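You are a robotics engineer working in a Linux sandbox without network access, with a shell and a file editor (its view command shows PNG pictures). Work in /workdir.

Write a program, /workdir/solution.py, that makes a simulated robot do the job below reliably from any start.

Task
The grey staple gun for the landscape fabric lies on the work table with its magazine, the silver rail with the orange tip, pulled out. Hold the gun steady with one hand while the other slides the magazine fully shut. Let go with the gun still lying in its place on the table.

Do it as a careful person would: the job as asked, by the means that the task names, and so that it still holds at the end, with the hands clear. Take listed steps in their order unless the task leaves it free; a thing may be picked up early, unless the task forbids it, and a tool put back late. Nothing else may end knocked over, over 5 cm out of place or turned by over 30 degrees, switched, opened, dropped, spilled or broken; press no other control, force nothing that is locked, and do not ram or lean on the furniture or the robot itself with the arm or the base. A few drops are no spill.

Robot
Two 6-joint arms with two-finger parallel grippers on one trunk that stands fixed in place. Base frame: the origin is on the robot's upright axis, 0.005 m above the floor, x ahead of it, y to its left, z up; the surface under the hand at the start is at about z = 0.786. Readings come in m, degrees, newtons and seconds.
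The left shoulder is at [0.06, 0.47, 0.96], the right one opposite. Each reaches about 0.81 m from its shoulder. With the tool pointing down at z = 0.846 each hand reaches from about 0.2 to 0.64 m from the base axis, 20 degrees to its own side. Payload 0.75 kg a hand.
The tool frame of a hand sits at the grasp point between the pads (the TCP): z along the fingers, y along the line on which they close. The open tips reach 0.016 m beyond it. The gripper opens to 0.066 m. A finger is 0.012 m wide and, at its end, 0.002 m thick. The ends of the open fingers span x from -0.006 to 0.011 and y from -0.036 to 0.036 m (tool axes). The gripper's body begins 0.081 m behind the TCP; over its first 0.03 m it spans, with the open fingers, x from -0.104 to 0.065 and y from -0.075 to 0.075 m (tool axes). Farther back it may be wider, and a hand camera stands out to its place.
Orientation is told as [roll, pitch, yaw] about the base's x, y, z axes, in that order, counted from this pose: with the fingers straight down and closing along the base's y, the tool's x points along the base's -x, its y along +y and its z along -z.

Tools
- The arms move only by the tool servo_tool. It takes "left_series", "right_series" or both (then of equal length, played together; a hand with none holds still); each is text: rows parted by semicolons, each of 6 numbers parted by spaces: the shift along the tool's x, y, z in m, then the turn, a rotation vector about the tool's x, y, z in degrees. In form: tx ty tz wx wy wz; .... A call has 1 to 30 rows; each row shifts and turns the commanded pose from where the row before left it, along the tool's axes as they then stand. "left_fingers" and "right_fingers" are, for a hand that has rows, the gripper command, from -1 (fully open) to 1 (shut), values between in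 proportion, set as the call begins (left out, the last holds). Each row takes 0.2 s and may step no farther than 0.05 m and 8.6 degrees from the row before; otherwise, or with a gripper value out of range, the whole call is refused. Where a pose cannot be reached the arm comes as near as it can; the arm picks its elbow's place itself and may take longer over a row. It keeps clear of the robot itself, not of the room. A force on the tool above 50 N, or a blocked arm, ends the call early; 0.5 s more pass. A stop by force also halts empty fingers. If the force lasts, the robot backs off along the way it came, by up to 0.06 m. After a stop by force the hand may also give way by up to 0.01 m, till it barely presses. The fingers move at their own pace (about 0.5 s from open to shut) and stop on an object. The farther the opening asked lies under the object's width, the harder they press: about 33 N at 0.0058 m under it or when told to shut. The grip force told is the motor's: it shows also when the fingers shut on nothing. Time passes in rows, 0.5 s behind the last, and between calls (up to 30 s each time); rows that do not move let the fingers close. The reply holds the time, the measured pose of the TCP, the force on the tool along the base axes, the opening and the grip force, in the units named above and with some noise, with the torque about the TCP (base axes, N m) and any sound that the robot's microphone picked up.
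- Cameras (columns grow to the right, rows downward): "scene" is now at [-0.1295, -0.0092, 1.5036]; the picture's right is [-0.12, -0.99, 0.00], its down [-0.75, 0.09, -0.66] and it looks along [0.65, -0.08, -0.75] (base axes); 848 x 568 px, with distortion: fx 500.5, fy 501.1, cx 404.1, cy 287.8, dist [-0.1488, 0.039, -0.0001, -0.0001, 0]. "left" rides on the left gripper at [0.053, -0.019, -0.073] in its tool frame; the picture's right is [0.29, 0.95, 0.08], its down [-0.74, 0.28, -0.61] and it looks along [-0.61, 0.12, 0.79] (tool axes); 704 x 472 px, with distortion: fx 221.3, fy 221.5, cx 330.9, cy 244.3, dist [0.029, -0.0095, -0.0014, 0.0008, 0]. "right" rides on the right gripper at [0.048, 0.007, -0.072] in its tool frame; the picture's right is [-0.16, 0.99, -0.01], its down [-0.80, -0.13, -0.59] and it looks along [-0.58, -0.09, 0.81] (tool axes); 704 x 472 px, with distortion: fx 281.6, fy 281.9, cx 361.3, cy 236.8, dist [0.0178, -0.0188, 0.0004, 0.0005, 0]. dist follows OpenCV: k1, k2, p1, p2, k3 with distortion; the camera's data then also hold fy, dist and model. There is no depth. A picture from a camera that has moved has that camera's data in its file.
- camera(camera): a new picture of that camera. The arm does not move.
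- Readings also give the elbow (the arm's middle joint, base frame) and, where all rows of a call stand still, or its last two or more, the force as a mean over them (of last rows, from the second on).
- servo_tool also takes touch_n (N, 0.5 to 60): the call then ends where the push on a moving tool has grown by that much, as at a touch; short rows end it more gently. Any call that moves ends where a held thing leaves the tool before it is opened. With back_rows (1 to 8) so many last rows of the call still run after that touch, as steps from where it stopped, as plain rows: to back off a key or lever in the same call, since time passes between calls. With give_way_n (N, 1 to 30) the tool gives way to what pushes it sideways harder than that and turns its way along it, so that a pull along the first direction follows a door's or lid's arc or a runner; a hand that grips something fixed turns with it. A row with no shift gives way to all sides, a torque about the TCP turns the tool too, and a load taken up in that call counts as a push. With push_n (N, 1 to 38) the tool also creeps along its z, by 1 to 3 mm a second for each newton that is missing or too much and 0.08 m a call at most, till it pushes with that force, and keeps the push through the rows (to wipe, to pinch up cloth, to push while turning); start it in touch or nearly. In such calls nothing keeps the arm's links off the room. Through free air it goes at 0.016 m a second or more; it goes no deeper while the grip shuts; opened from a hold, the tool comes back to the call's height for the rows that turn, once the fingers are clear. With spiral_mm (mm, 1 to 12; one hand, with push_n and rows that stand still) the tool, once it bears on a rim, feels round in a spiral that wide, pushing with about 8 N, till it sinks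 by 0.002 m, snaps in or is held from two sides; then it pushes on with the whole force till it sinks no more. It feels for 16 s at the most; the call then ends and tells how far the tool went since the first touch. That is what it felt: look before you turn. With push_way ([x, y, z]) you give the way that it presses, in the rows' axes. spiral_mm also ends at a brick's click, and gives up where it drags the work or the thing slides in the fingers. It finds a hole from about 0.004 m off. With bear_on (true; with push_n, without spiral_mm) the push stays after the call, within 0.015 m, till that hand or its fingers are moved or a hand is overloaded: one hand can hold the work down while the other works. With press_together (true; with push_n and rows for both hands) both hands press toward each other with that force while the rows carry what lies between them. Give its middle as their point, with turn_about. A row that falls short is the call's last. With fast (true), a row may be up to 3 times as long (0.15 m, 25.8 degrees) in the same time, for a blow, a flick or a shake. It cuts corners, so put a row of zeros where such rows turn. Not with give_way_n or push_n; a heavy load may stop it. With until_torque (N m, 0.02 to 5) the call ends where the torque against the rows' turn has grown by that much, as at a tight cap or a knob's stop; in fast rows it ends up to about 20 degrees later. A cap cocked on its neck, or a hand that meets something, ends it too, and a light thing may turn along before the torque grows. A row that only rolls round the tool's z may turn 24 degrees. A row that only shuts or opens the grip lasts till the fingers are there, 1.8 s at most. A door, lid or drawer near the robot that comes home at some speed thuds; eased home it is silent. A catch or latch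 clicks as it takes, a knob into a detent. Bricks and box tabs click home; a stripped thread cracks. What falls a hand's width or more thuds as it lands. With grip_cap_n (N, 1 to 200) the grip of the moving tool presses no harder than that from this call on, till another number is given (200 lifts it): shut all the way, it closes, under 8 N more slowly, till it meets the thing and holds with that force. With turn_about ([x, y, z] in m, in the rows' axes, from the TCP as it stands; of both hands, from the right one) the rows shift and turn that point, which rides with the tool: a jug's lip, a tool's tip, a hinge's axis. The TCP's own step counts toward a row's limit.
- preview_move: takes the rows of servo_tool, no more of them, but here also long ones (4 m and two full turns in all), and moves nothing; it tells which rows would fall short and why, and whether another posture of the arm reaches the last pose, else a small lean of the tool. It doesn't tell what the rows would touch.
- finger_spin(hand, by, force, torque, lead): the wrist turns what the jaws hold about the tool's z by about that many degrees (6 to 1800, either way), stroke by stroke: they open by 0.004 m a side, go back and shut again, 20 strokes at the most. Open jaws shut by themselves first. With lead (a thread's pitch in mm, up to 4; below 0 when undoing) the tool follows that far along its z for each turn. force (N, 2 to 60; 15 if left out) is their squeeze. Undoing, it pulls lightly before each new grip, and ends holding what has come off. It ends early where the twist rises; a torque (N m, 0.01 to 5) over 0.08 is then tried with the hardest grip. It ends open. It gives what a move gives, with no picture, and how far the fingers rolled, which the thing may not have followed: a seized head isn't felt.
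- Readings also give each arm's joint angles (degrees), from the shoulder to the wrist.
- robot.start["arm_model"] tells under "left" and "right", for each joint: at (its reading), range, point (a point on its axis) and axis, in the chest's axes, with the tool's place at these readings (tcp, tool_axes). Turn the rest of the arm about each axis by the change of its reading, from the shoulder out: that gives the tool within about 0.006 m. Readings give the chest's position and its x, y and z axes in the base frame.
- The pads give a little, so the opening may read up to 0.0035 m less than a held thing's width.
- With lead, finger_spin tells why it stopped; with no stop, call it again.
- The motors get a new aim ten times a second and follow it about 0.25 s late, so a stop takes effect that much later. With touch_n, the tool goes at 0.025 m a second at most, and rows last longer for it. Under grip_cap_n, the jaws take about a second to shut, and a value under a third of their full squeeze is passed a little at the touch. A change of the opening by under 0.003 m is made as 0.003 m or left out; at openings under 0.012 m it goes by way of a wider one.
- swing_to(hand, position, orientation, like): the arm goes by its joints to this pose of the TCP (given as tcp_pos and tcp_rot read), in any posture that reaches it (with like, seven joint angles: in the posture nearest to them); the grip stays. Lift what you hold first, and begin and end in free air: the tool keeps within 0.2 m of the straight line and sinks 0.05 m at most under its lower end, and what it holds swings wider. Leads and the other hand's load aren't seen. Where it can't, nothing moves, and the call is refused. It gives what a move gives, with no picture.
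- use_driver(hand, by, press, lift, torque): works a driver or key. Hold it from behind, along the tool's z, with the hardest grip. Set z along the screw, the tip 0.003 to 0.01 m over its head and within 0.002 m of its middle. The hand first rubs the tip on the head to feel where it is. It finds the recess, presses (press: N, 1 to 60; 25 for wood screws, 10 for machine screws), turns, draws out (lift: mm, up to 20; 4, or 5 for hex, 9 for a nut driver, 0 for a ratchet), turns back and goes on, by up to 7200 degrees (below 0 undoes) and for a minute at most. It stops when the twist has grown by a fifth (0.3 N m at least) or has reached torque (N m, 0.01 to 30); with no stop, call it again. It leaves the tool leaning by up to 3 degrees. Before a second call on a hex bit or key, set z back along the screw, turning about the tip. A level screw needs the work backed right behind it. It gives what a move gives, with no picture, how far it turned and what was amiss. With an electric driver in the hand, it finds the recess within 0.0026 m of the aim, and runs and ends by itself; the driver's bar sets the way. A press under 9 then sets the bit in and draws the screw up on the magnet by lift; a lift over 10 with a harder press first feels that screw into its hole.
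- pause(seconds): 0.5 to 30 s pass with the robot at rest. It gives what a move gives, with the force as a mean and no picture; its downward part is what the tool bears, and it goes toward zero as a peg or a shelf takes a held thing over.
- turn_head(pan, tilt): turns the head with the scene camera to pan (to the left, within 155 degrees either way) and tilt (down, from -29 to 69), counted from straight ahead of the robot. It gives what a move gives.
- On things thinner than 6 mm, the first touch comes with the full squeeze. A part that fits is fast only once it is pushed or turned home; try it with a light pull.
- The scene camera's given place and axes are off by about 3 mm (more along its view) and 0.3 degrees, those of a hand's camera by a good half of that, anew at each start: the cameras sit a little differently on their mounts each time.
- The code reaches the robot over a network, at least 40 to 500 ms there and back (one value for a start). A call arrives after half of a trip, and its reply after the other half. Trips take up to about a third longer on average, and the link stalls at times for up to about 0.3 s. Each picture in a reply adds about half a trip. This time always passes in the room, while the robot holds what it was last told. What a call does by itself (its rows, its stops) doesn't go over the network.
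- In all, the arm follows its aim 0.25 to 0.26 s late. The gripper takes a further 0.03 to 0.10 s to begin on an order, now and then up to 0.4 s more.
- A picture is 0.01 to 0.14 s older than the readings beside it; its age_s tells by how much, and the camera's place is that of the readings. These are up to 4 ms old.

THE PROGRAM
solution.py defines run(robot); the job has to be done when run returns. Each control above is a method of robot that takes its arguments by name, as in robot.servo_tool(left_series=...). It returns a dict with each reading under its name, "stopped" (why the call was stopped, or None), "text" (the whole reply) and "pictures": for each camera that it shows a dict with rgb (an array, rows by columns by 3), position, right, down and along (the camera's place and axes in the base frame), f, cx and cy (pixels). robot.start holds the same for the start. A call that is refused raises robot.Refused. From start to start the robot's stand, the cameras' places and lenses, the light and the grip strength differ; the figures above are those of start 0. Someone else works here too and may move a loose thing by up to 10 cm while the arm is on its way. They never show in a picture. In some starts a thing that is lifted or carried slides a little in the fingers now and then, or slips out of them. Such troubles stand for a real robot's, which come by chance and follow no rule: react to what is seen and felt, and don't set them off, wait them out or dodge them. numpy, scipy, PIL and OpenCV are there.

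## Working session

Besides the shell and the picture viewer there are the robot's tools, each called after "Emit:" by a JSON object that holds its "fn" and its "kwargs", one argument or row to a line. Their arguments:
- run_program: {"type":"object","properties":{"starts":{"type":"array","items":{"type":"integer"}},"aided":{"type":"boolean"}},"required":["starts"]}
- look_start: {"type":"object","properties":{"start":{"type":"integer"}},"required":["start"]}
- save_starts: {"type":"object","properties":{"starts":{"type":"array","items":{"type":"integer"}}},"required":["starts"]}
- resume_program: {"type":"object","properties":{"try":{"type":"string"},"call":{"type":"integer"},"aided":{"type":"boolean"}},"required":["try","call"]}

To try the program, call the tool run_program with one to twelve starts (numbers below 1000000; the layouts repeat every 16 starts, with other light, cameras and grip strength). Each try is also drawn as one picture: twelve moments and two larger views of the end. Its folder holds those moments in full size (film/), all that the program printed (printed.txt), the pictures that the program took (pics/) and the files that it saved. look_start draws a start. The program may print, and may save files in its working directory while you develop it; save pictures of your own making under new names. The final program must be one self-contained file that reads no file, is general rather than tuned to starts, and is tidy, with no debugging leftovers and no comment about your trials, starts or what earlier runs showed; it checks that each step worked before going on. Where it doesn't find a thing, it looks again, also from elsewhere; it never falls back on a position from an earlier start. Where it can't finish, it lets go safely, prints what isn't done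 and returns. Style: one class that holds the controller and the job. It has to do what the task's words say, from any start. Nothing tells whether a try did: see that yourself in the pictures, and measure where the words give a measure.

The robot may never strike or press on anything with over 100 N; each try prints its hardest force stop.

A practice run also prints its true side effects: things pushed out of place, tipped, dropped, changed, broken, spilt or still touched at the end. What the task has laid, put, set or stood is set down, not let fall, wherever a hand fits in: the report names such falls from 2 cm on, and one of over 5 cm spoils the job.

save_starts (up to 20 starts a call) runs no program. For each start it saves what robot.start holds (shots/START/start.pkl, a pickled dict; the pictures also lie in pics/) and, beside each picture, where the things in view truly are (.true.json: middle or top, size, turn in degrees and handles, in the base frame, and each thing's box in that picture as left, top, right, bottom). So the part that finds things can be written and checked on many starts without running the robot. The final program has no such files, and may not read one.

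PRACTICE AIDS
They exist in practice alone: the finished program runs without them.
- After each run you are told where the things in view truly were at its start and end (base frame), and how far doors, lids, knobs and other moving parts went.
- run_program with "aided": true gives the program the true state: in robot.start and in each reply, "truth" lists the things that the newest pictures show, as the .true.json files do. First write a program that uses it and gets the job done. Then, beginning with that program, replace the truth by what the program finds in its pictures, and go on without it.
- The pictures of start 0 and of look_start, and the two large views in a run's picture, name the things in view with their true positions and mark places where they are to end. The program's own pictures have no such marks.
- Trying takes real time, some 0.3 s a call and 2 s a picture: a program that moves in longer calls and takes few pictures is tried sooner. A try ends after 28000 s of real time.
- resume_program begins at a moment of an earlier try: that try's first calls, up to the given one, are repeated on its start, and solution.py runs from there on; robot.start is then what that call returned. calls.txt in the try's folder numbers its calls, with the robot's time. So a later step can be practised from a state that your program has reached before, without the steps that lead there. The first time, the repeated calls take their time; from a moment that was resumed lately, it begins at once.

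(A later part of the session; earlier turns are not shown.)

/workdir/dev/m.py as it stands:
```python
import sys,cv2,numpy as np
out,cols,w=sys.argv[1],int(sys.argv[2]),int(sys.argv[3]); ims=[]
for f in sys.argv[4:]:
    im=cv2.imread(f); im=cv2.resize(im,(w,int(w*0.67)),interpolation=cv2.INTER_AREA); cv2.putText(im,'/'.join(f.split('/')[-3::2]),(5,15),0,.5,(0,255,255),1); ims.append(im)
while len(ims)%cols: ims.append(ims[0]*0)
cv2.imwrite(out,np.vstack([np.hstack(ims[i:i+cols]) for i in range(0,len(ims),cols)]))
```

View /workdir/runs/016_start273009/film.png

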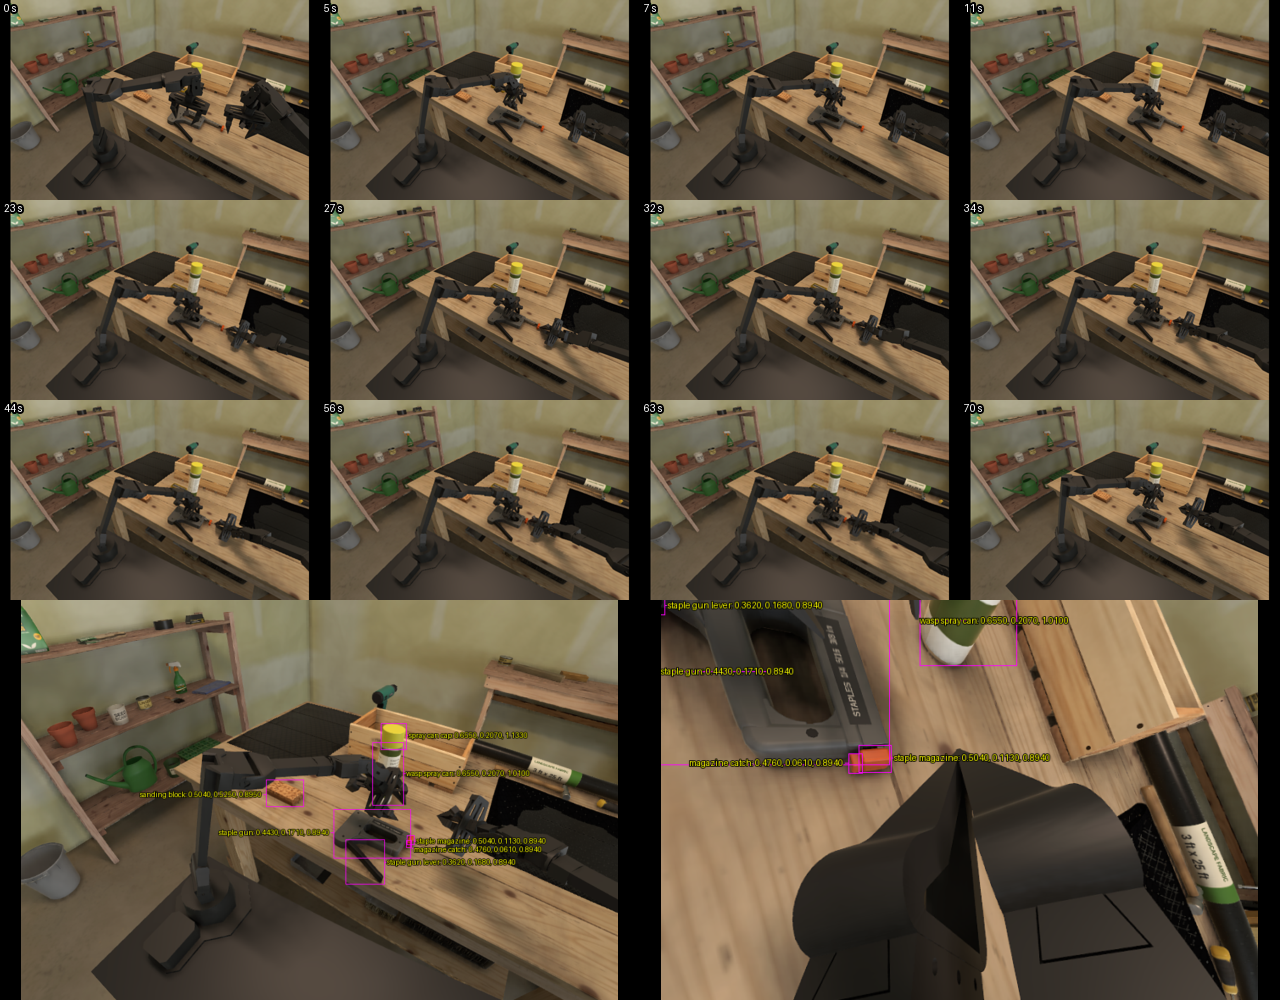

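Emit:
{"fn": "run_program", "kwargs": {
  "starts": [324012,341013,358014,375015,400001,500017,600000,700005,800014,900011,950007,990002]
}}

```text
start 324012: the program ran to its end; ended at 55 s after 66 calls; force stops 0; side effects: none; picture: runs/017_start324012/film.png
truly, at the start (base frame, m): staple gun middle [0.379, 0.108, 0.809], turned 93.0 degrees; staple magazine middle [0.447, -0.026, 0.809], slid to 0.0944 (shut 0.0, open 0.101); magazine catch middle [0.431, -0.077, 0.809], slid to -0.0 (shut 0.0, open 0.005); staple gun lever middle [0.309, 0.093, 0.809], turned to -0.0 degrees (shut 0.0, open 27.0); sanding block middle [0.382, 0.436, 0.809], turned -87.0 degrees; staple strip middle [0.647, 0.309, 0.804], turned -71.0 degrees
truly, at the end (base frame, m): staple gun middle [0.38, 0.112, 0.809], turned 93.0 degrees; staple magazine middle [0.443, 0.072, 0.809], slid to 0.0007 (shut 0.0, open 0.101); magazine catch middle [0.427, 0.021, 0.809], slid to -0.0 (shut 0.0, open 0.005); staple gun lever middle [0.309, 0.096, 0.809], turned to -0.0 degrees (shut 0.0, open 27.0); sanding block middle [0.382, 0.436, 0.809], turned -87.0 degrees; clay pot middle [0.601, 0.465, 0.848], turned -28.0 degrees; herb box middle [0.845, 0.211, 0.865], turned -87.0 degrees
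truly, parts that move: staple magazine slides from 0 (shut) to 101 (open) mm: 94.4 at the start, 0.7 to 94.4 on the way, 0.7 at the end; magazine catch slides from 0 (shut) to 5 (open) mm: -0 at the start, -0 to -0 on the way, -0 at the end; staple gun lever turns from 0 (shut) to 27 (open) degrees: -0 at the start, -0 to -0 on the way, -0 at the end
The magazine is shut and the gun lies on the table.

start 341013: the program ran to its end; ended at 82 s after 69 calls; force stops 0; side effects: none; picture: runs/017_start341013/film.png
truly, at the start (base frame, m): staple gun middle [0.392, 0.127, 0.864], turned 96.0 degrees; staple magazine middle [0.473, -0.019, 0.864], slid to 0.1079 (shut 0.0, open 0.108); staple gun lever middle [0.317, 0.107, 0.864], turned to -0.0 degrees (shut 0.0, open 27.0); magazine catch middle [0.459, -0.075, 0.864], slid to -0.0 (shut 0.0, open 0.005); walnut stain tin middle [0.658, 0.205, 0.909], turned -74.0 degrees; sanding block middle [0.377, 0.478, 0.864], turned -84.0 degrees; staple strip middle [0.624, 0.407, 0.858], turned -97.0 degrees; staple box middle [0.633, 0.406, 0.858], turned -97.0 degrees; staple strip middle [0.643, 0.405, 0.858], turned -97.0 degrees; oak stain tin middle [0.702, -0.006, 0.909], turned -18.0 degrees
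truly, at the end (base frame, m): staple gun middle [0.393, 0.131, 0.864], turned 96.0 degrees; staple magazine middle [0.463, 0.091, 0.864], slid to 0.0008 (shut 0.0, open 0.108); magazine catch middle [0.449, 0.036, 0.864], slid to -0.0 (shut 0.0, open 0.005); staple gun lever middle [0.319, 0.11, 0.864], turned to -0.0 degrees (shut 0.0, open 27.0); walnut stain tin middle [0.658, 0.205, 0.909], turned -74.0 degrees; oak stain tin middle [0.702, -0.006, 0.909], turned -18.0 degrees; staple box middle [0.633, 0.406, 0.858], turned -97.0 degrees; sanding block middle [0.377, 0.478, 0.864], turned -84.0 degrees
truly, parts that move: staple magazine slides from 0 (shut) to 108 (open) mm: 107.9 at the start, 0.8 to 107.9 on the way, 0.8 at the end; staple gun lever turns from 0 (shut) to 27 (open) degrees: -0 at the start, -0 to -0 on the way, -0 at the end; magazine catch slides from 0 (shut) to 5 (open) mm: -0 at the start, -0 to -0 on the way, -0 at the end
The magazine is shut and the gun lies on the table.

start 358014: the program ran to its end; ended at 75 s after 70 calls; force stops 0; side effects: none; picture: runs/017_start358014/film.png
truly, at the start (base frame, m): staple gun middle [0.372, 0.105, 0.909], turned 93.0 degrees; staple magazine middle [0.448, -0.053, 0.909], slid to 0.1131 (shut 0.0, open 0.113); staple gun lever middle [0.292, 0.089, 0.909], turned to -0.0 degrees (shut 0.0, open 27.0); magazine catch middle [0.429, -0.11, 0.909], slid to -0.0 (shut 0.0, open 0.005); spray can cap middle [0.63, 0.249, 1.069], turned -97.0 degrees; black paint can middle [0.63, 0.249, 0.985], turned -97.0 degrees; sanding block middle [0.378, 0.473, 0.908], turned -87.0 degrees; filler tin middle [0.667, -0.037, 0.963], turned -147.0 degrees
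truly, at the end (base frame, m): staple gun middle [0.374, 0.107, 0.909], turned 93.0 degrees; staple magazine middle [0.445, 0.062, 0.909], slid to 0.0008 (shut 0.0, open 0.113); magazine catch middle [0.427, 0.004, 0.909], slid to -0.0 (shut 0.0, open 0.005); staple gun lever middle [0.295, 0.089, 0.909], turned to -0.0 degrees (shut 0.0, open 27.0); filler tin middle [0.667, -0.037, 0.963], turned -147.0 degrees; black paint can middle [0.63, 0.249, 0.985], turned -97.0 degrees; spray can cap middle [0.63, 0.249, 1.069], turned -97.0 degrees; sanding block middle [0.378, 0.473, 0.908], turned -87.0 degrees
truly, parts that move: staple magazine slides from 0 (shut) to 113 (open) mm: 113.1 at the start, 0.8 to 113.1 on the way, 0.8 at the end; staple gun lever turns from 0 (shut) to 27 (open) degrees: -0 at the start, -0 to -0 on the way, -0 at the end; magazine catch slides from 0 (shut) to 5 (open) mm: -0 at the start, -0 to -0 on the way, -0 at the end
The magazine is shut and the gun lies on the table.

start 375015: the program ran to its end; ended at 47 s after 64 calls; force stops 0; side effects: none; picture: runs/017_start375015/film.png
truly, at the start (base frame, m): staple gun middle [0.312, 0.1, 0.776], turned 91.0 degrees; staple magazine middle [0.371, -0.034, 0.776], slid to 0.0937 (shut 0.0, open 0.097); magazine catch middle [0.354, -0.082, 0.776], slid to -0.0 (shut 0.0, open 0.005); staple gun lever middle [0.243, 0.089, 0.776], turned to -0.0 degrees (shut 0.0, open 27.0); sanding block middle [0.328, 0.414, 0.776], turned -89.0 degrees; staple strip middle [0.569, 0.334, 0.771], turned -89.0 degrees; staple box middle [0.578, 0.334, 0.771], turned -89.0 degrees; staple strip middle [0.586, 0.334, 0.771], turned -89.0 degrees; small spray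 bottle trigger middle [0.556, 0.493, 0.929], turned to -0.0 degrees (shut 0.0, open 20.0); small spray bottle middle [0.531, 0.48, 0.866], turned -153.0 degrees
truly, at the end (base frame, m): staple gun middle [0.314, 0.104, 0.776], turned 92.0 degrees; staple magazine middle [0.374, 0.063, 0.776], slid to 0.0007 (shut 0.0, open 0.097); magazine catch middle [0.357, 0.015, 0.776], slid to -0.0 (shut 0.0, open 0.005); staple gun lever middle [0.246, 0.09, 0.776], turned to -0.0 degrees (shut 0.0, open 27.0); sanding block middle [0.328, 0.414, 0.776], turned -89.0 degrees; herb box middle [0.763, 0.179, 0.83], turned -89.0 degrees
truly, parts that move: staple magazine slides from 0 (shut) to 97 (open) mm: 93.7 at the start, 0.7 to 93.7 on the way, 0.7 at the end; magazine catch slides from 0 (shut) to 5 (open) mm: -0 at the start, -0 to -0 on the way, -0 at the end; staple gun lever turns from 0 (shut) to 27 (open) degrees: -0 at the start, -0 to -0 on the way, -0 at the end; small spray bottle trigger turns from 0 (shut) to 20 (open) degrees: -0 at the start, -0 to -0 on the way, -0 at the end
The magazine is shut and the gun lies on the table.

start 400001: the program ran to its end; ended at 74 s after 70 calls; force stops 0; side effects: none; picture: runs/017_start400001/film.png
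truly, at the start (base frame, m): staple gun middle [0.44, 0.166, 0.894], turned 83.0 degrees; staple magazine middle [0.489, 0.004, 0.894], slid to 0.1069 (shut 0.0, open 0.112); staple gun lever middle [0.359, 0.162, 0.894], turned to -0.0 degrees (shut 0.0, open 27.0); magazine catch middle [0.462, -0.049, 0.894], slid to -0.0 (shut 0.0, open 0.005); wasp spray can middle [0.655, 0.207, 1.01], turned 98.0 degrees; spray can cap middle [0.655, 0.207, 1.133], turned 98.0 degrees; sanding block middle [0.504, 0.525, 0.895], turned -97.0 degrees; staple strip middle [0.733, 0.338, 0.888], turned -102.0 degrees; staple box middle [0.743, 0.336, 0.888], turned -102.0 degrees; staple strip middle [0.753, 0.334, 0.888], turned -102.0 degrees
truly, at the end (base frame, m): staple gun middle [0.443, 0.171, 0.894], turned 84.0 degrees; staple magazine middle [0.505, 0.115, 0.894], slid to 0.0008 (shut 0.0, open 0.112); magazine catch middle [0.479, 0.062, 0.894], slid to -0.0 (shut 0.0, open 0.005); staple gun lever middle [0.362, 0.166, 0.894], turned to -0.0 degrees (shut 0.0, open 27.0); wasp spray can middle [0.655, 0.207, 1.01], turned 98.0 degrees; spray can cap middle [0.655, 0.207, 1.133], turned 98.0 degrees; staple box middle [0.743, 0.336, 0.888], turned -102.0 degrees; sanding block middle [0.504, 0.525, 0.895], turned -97.0 degrees
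truly, parts that move: staple magazine slides from 0 (shut) to 112 (open) mm: 106.9 at the start, 0.8 to 106.9 on the way, 0.8 at the end; staple gun lever turns from 0 (shut) to 27 (open) degrees: -0 at the start, -0 to -0 on the way, -0 at the end; magazine catch slides from 0 (shut) to 5 (open) mm: -0 at the start, -0 to -0 on the way, -0 at the end
The magazine is shut and the gun lies on the table.

start 500017: the program ran to its end; ended at 62 s after 69 calls; force stops 0; side effects: none; picture: runs/017_start500017/film.png
truly, at the start (base frame, m): staple gun middle [0.44, 0.166, 0.894], turned 83.0 degrees; staple magazine middle [0.489, 0.004, 0.894], slid to 0.1069 (shut 0.0, open 0.112); staple gun lever middle [0.359, 0.162, 0.894], turned to -0.0 degrees (shut 0.0, open 27.0); magazine catch middle [0.462, -0.049, 0.894], slid to -0.0 (shut 0.0, open 0.005); spray can cap middle [0.655, 0.207, 1.133], turned 98.0 degrees; wasp spray can middle [0.655, 0.207, 1.01], turned 98.0 degrees
truly, at the end (base frame, m): staple gun middle [0.443, 0.17, 0.894], turned 84.0 degrees; staple magazine middle [0.505, 0.115, 0.894], slid to 0.0008 (shut 0.0, open 0.112); magazine catch middle [0.479, 0.061, 0.894], slid to -0.0 (shut 0.0, open 0.005); staple gun lever middle [0.363, 0.166, 0.894], turned to -0.0 degrees (shut 0.0, open 27.0); wasp spray can middle [0.655, 0.207, 1.01], turned 98.0 degrees; spray can cap middle [0.655, 0.207, 1.133], turned 98.0 degrees; sanding block middle [0.504, 0.525, 0.895], turned -97.0 degrees
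truly, parts that move: staple magazine slides from 0 (shut) to 112 (open) mm: 106.9 at the start, 0.8 to 106.9 on the way, 0.8 at the end; staple gun lever turns from 0 (shut) to 27 (open) degrees: -0 at the start, -0 to -0 on the way, -0 at the end; magazine catch slides from 0 (shut) to 5 (open) mm: -0 at the start, -0 to -0 on the way, -0 at the end
The magazine is shut and the gun lies on the table.

start 600000: the program ran to its end; ended at 83 s after 68 calls; force stops 0; side effects: none; picture: runs/017_start600000/film.png
truly, at the start (base frame, m): staple gun middle [0.398, 0.014, 0.8], turned 83.0 degrees; staple magazine middle [0.442, -0.131, 0.8], slid to 0.0957 (shut 0.0, open 0.101); magazine catch middle [0.417, -0.179, 0.8], slid to -0.0 (shut 0.0, open 0.005); staple gun lever middle [0.325, 0.011, 0.8], turned to -0.0 degrees (shut 0.0, open 27.0); walnut stain tin middle [0.66, -0.182, 0.843], turned 145.0 degrees; sanding block middle [0.456, 0.338, 0.799], turned -97.0 degrees; large landscape fabric sheet middle [0.694, -0.577, 0.79], its own corners [[0.446, -0.813, 0.8], [0.51, -0.284, 0.787], [0.523, -0.284, 0.806], [0.459, -0.813, 0.8]], 18% lying open
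truly, at the end (base frame, m): staple gun middle [0.4, 0.015, 0.8], turned 85.0 degrees; staple magazine middle [0.457, -0.035, 0.8], slid to 0.0007 (shut 0.0, open 0.101); magazine catch middle [0.434, -0.083, 0.8], slid to -0.0 (shut 0.0, open 0.005); staple gun lever middle [0.327, 0.009, 0.8], turned to -0.0 degrees (shut 0.0, open 27.0); walnut stain tin middle [0.66, -0.182, 0.843], turned 145.0 degrees; staple box middle [0.662, 0.199, 0.794], turned -117.0 degrees; sanding block middle [0.456, 0.338, 0.799], turned -97.0 degrees; herb box middle [0.87, 0.082, 0.856], turned -95.0 degrees
truly, parts that move: staple magazine slides from 0 (shut) to 101 (open) mm: 95.7 at the start, 0.7 to 95.7 on the way, 0.7 at the end; magazine catch slides from 0 (shut) to 5 (open) mm: -0 at the start, -0 to -0 on the way, -0 at the end; staple gun lever turns from 0 (shut) to 27 (open) degrees: -0 at the start, -0 to -0 on the way, -0 at the end
The magazine is shut and the gun lies on the table.

start 700005: the program ran to its end; ended at 48 s after 69 calls; force stops 0; side effects: none; picture: runs/017_start700005/film.png
truly, at the start (base frame, m): staple gun middle [0.392, 0.127, 0.864], turned 96.0 degrees; staple magazine middle [0.473, -0.019, 0.864], slid to 0.1079 (shut 0.0, open 0.108); staple gun lever middle [0.317, 0.107, 0.864], turned to -0.0 degrees (shut 0.0, open 27.0); magazine catch middle [0.459, -0.075, 0.864], slid to -0.0 (shut 0.0, open 0.005); walnut stain tin middle [0.658, 0.205, 0.909], turned -74.0 degrees; sanding block middle [0.377, 0.478, 0.864], turned -84.0 degrees; staple strip middle [0.624, 0.407, 0.858], turned -97.0 degrees
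truly, at the end (base frame, m): staple gun middle [0.395, 0.131, 0.864], turned 97.0 degrees; staple magazine middle [0.465, 0.092, 0.864], slid to 0.0008 (shut 0.0, open 0.108); magazine catch middle [0.452, 0.036, 0.864], slid to -0.0 (shut 0.0, open 0.005); staple gun lever middle [0.32, 0.109, 0.864], turned to -0.0 degrees (shut 0.0, open 27.0); walnut stain tin middle [0.658, 0.205, 0.909], turned -74.0 degrees; oak stain tin middle [0.702, -0.006, 0.909], turned -18.0 degrees; staple box middle [0.634, 0.406, 0.858], turned -97.0 degrees; sanding block middle [0.377, 0.478, 0.864], turned -84.0 degrees
truly, parts that move: staple magazine slides from 0 (shut) to 108 (open) mm: 107.9 at the start, 0.8 to 107.9 on the way, 0.8 at the end; staple gun lever turns from 0 (shut) to 27 (open) degrees: -0 at the start, -0 to -0 on the way, -0 at the end; magazine catch slides from 0 (shut) to 5 (open) mm: -0 at the start, -0 to -0 on the way, -0 at the end
The magazine is shut and the gun lies on the table.

start 800014: the program ran to its end; ended at 61 s after 68 calls; force stops 0; side effects: none; picture: runs/017_start800014/film.png
truly, at the start (base frame, m): staple gun middle [0.372, 0.105, 0.909], turned 93.0 degrees; staple magazine middle [0.448, -0.053, 0.909], slid to 0.1131 (shut 0.0, open 0.113); staple gun lever middle [0.292, 0.089, 0.909], turned to -0.0 degrees (shut 0.0, open 27.0); magazine catch middle [0.429, -0.11, 0.909], slid to -0.0 (shut 0.0, open 0.005); spray can cap middle [0.63, 0.249, 1.069], turned -97.0 degrees; black paint can middle [0.63, 0.249, 0.985], turned -97.0 degrees; sanding block middle [0.378, 0.473, 0.908], turned -87.0 degrees; filler tin middle [0.667, -0.037, 0.963], turned -147.0 degrees
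truly, at the end (base frame, m): staple gun middle [0.376, 0.109, 0.909], turned 93.0 degrees; staple magazine middle [0.447, 0.063, 0.909], slid to 0.0008 (shut 0.0, open 0.113); magazine catch middle [0.429, 0.006, 0.909], slid to -0.0 (shut 0.0, open 0.005); staple gun lever middle [0.297, 0.092, 0.909], turned to -0.0 degrees (shut 0.0, open 27.0); filler tin middle [0.667, -0.037, 0.963], turned -147.0 degrees; black paint can middle [0.63, 0.249, 0.985], turned -97.0 degrees; spray can cap middle [0.63, 0.249, 1.069], turned -97.0 degrees; sanding block middle [0.378, 0.473, 0.908], turned -87.0 degrees
truly, parts that move: staple magazine slides from 0 (shut) to 113 (open) mm: 113.1 at the start, 0.8 to 113.1 on the way, 0.8 at the end; staple gun lever turns from 0 (shut) to 27 (open) degrees: -0 at the start, -0 to -0 on the way, -0 at the end; magazine catch slides from 0 (shut) to 5 (open) mm: -0 at the start, -0 to -0 on the way, -0 at the end
The magazine is shut and the gun lies on the table.

start 900011: the program ran to its end; ended at 51 s after 67 calls; force stops 0; side effects: none; picture: runs/017_start900011/film.png
truly, at the start (base frame, m): staple gun middle [0.373, 0.118, 0.856], turned 85.0 degrees; staple magazine middle [0.426, -0.042, 0.856], slid to 0.1085 (shut 0.0, open 0.109); magazine catch middle [0.401, -0.094, 0.856], slid to -0.0 (shut 0.0, open 0.005); staple gun lever middle [0.295, 0.112, 0.856], turned to -0.0 degrees (shut 0.0, open 27.0); sanding block middle [0.424, 0.468, 0.857], turned -95.0 degrees; oak stain tin middle [0.656, 0.205, 0.901], turned 22.0 degrees
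truly, at the end (base frame, m): staple gun middle [0.379, 0.122, 0.856], turned 86.0 degrees; staple magazine middle [0.441, 0.07, 0.856], slid to 0.0008 (shut 0.0, open 0.109); magazine catch middle [0.417, 0.018, 0.856], slid to -0.0 (shut 0.0, open 0.005); staple gun lever middle [0.301, 0.115, 0.856], turned to -0.0 degrees (shut 0.0, open 27.0); oak stain tin middle [0.656, 0.205, 0.901], turned 22.0 degrees; sanding block middle [0.424, 0.468, 0.857], turned -95.0 degrees
truly, parts that move: staple magazine slides from 0 (shut) to 109 (open) mm: 108.5 at the start, 0.8 to 108.5 on the way, 0.8 at the end; magazine catch slides from 0 (shut) to 5 (open) mm: -0 at the start, -0 to -0 on the way, -0 at the end; staple gun lever turns from 0 (shut) to 27 (open) degrees: -0 at the start, -0 to -0 on the way, -0 at the end
The magazine is shut and the gun lies on the table.

start 950007: the program ran to its end; ended at 69 s after 67 calls; force stops 0; side effects: none; picture: runs/017_start950007/film.png
truly, at the start (base frame, m): staple gun middle [0.352, 0.099, 0.843], turned 91.0 degrees; staple magazine middle [0.416, -0.048, 0.843], slid to 0.1018 (shut 0.0, open 0.105); magazine catch middle [0.397, -0.1, 0.843], slid to -0.0 (shut 0.0, open 0.005); staple gun lever middle [0.277, 0.086, 0.843], turned to -0.0 degrees (shut 0.0, open 27.0); sanding block middle [0.37, 0.44, 0.842], turned -89.0 degrees; oak stain tin middle [0.543, 0.45, 0.887], turned -110.0 degrees; staple strip middle [0.631, 0.353, 0.836], turned -89.0 degrees; staple box middle [0.641, 0.353, 0.836], turned -89.0 degrees; staple strip middle [0.65, 0.353, 0.836], turned -89.0 degrees
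truly, at the end (base frame, m): staple gun middle [0.353, 0.104, 0.843], turned 90.0 degrees; staple magazine middle [0.416, 0.058, 0.843], slid to 0.0008 (shut 0.0, open 0.105); magazine catch middle [0.397, 0.006, 0.843], slid to -0.0 (shut 0.0, open 0.005); staple gun lever middle [0.278, 0.092, 0.843], turned to -0.0 degrees (shut 0.0, open 27.0); sanding block middle [0.37, 0.44, 0.842], turned -89.0 degrees; oak stain tin middle [0.543, 0.45, 0.887], turned -110.0 degrees
truly, parts that move: staple magazine slides from 0 (shut) to 105 (open) mm: 101.8 at the start, 0.8 to 101.8 on the way, 0.8 at the end; magazine catch slides from 0 (shut) to 5 (open) mm: -0 at the start, -0 to -0 on the way, -0 at the end; staple gun lever turns from 0 (shut) to 27 (open) degrees: -0 at the start, -0 to -0 on the way, -0 at the end
The magazine is shut and the gun lies on the table.

start 990002: the program ran to its end; ended at 49 s after 65 calls; force stops 0; side effects: none; picture: runs/017_start990002/film.png
truly, at the start (base frame, m): staple gun middle [0.319, 0.121, 0.766], turned 86.0 degrees; staple magazine middle [0.366, -0.023, 0.766], slid to 0.0975 (shut 0.0, open 0.098); magazine catch middle [0.345, -0.069, 0.766], slid to -0.0 (shut 0.0, open 0.005); staple gun lever middle [0.249, 0.115, 0.766], turned to -0.0 degrees (shut 0.0, open 27.0); sanding block middle [0.362, 0.435, 0.766], turned -94.0 degrees; jug cap middle [0.554, 0.503, 1.023], turned 118.0 degrees; staple strip middle [0.593, 0.359, 0.761], turned -42.0 degrees; staple box middle [0.599, 0.366, 0.76], turned -42.0 degrees; staple strip middle [0.605, 0.372, 0.761], turned -42.0 degrees
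truly, at the end (base frame, m): staple gun middle [0.32, 0.121, 0.766], turned 85.0 degrees; staple magazine middle [0.375, 0.073, 0.766], slid to 0.0007 (shut 0.0, open 0.098); magazine catch middle [0.352, 0.027, 0.766], slid to -0.0 (shut 0.0, open 0.005); staple gun lever middle [0.25, 0.116, 0.766], turned to -0.0 degrees (shut 0.0, open 27.0); sanding block middle [0.362, 0.435, 0.766], turned -94.0 degrees; herb box middle [0.779, 0.124, 0.82], turned -94.0 degrees
truly, parts that move: staple magazine slides from 0 (shut) to 98 (open) mm: 97.5 at the start, 0.7 to 97.5 on the way, 0.7 at the end; magazine catch slides from 0 (shut) to 5 (open) mm: -0 at the start, -0 to -0 on the way, -0 at the end; staple gun lever turns from 0 (shut) to 27 (open) degrees: -0 at the start, -0 to -0 on the way, -0 at the end
The magazine is shut and the gun lies on the table.
```

```bash
cd /workdir/runs/016_start273009/pics && python3 /workdir/dev/m.py /tmp/a.png 3 520 035_right.png 038_right.png 041_right.png 044_right.png 048_right.png 080_right.png; cd /workdir; cmp solution.py dev/main.py && md5sum solution.py; ls runs/016_start273009; for f in 038 041 044; do cat runs/016_start273009/pics/${f}_right.json | cut -c1-160; echo; done
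```

```text
c2f72dfd8e754163fc487f7641927ae2  solution.py
calls.txt
film
film.png
pics
printed.txt
solution.py
{"position": [0.4392, -0.0399, 0.9722], "right": [0.774, -0.4294, 0.4654], "down": [-0.4, -0.9013, -0.1664], "along": [0.4909, -0.0574, -0.8693], "f": 234.4, "c

{"position": [0.4382, -0.0246, 0.9749], "right": [0.7676, -0.4376, 0.4684], "down": [-0.4007, -0.8979, -0.1822], "along": [0.5002, -0.0478, -0.8645], "f": 234.4

{"position": [0.4406, -0.002, 0.977], "right": [0.784, -0.4198, 0.4573], "down": [-0.3998, -0.905, -0.1452], "along": [0.4748, -0.0689, -0.8774], "f": 234.4, "c
```

View /tmp/a.png

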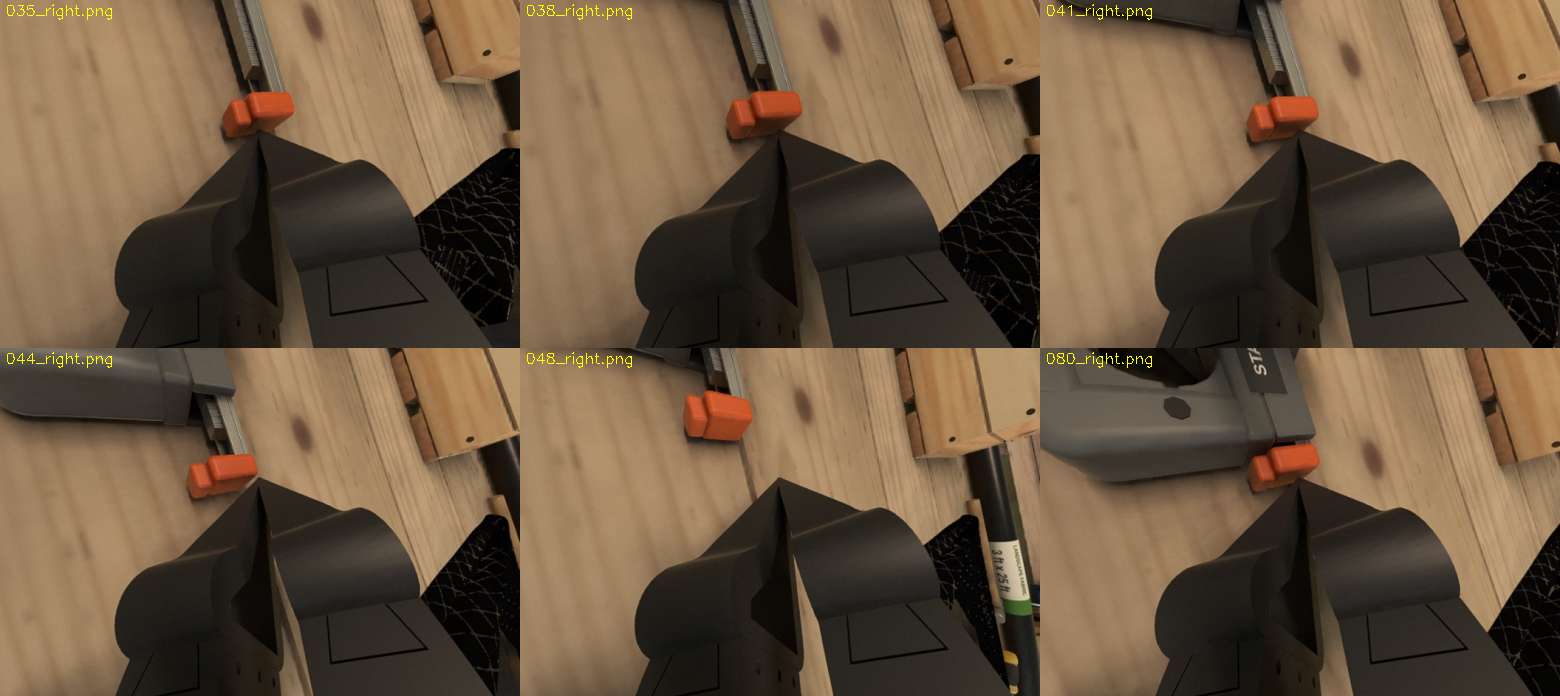

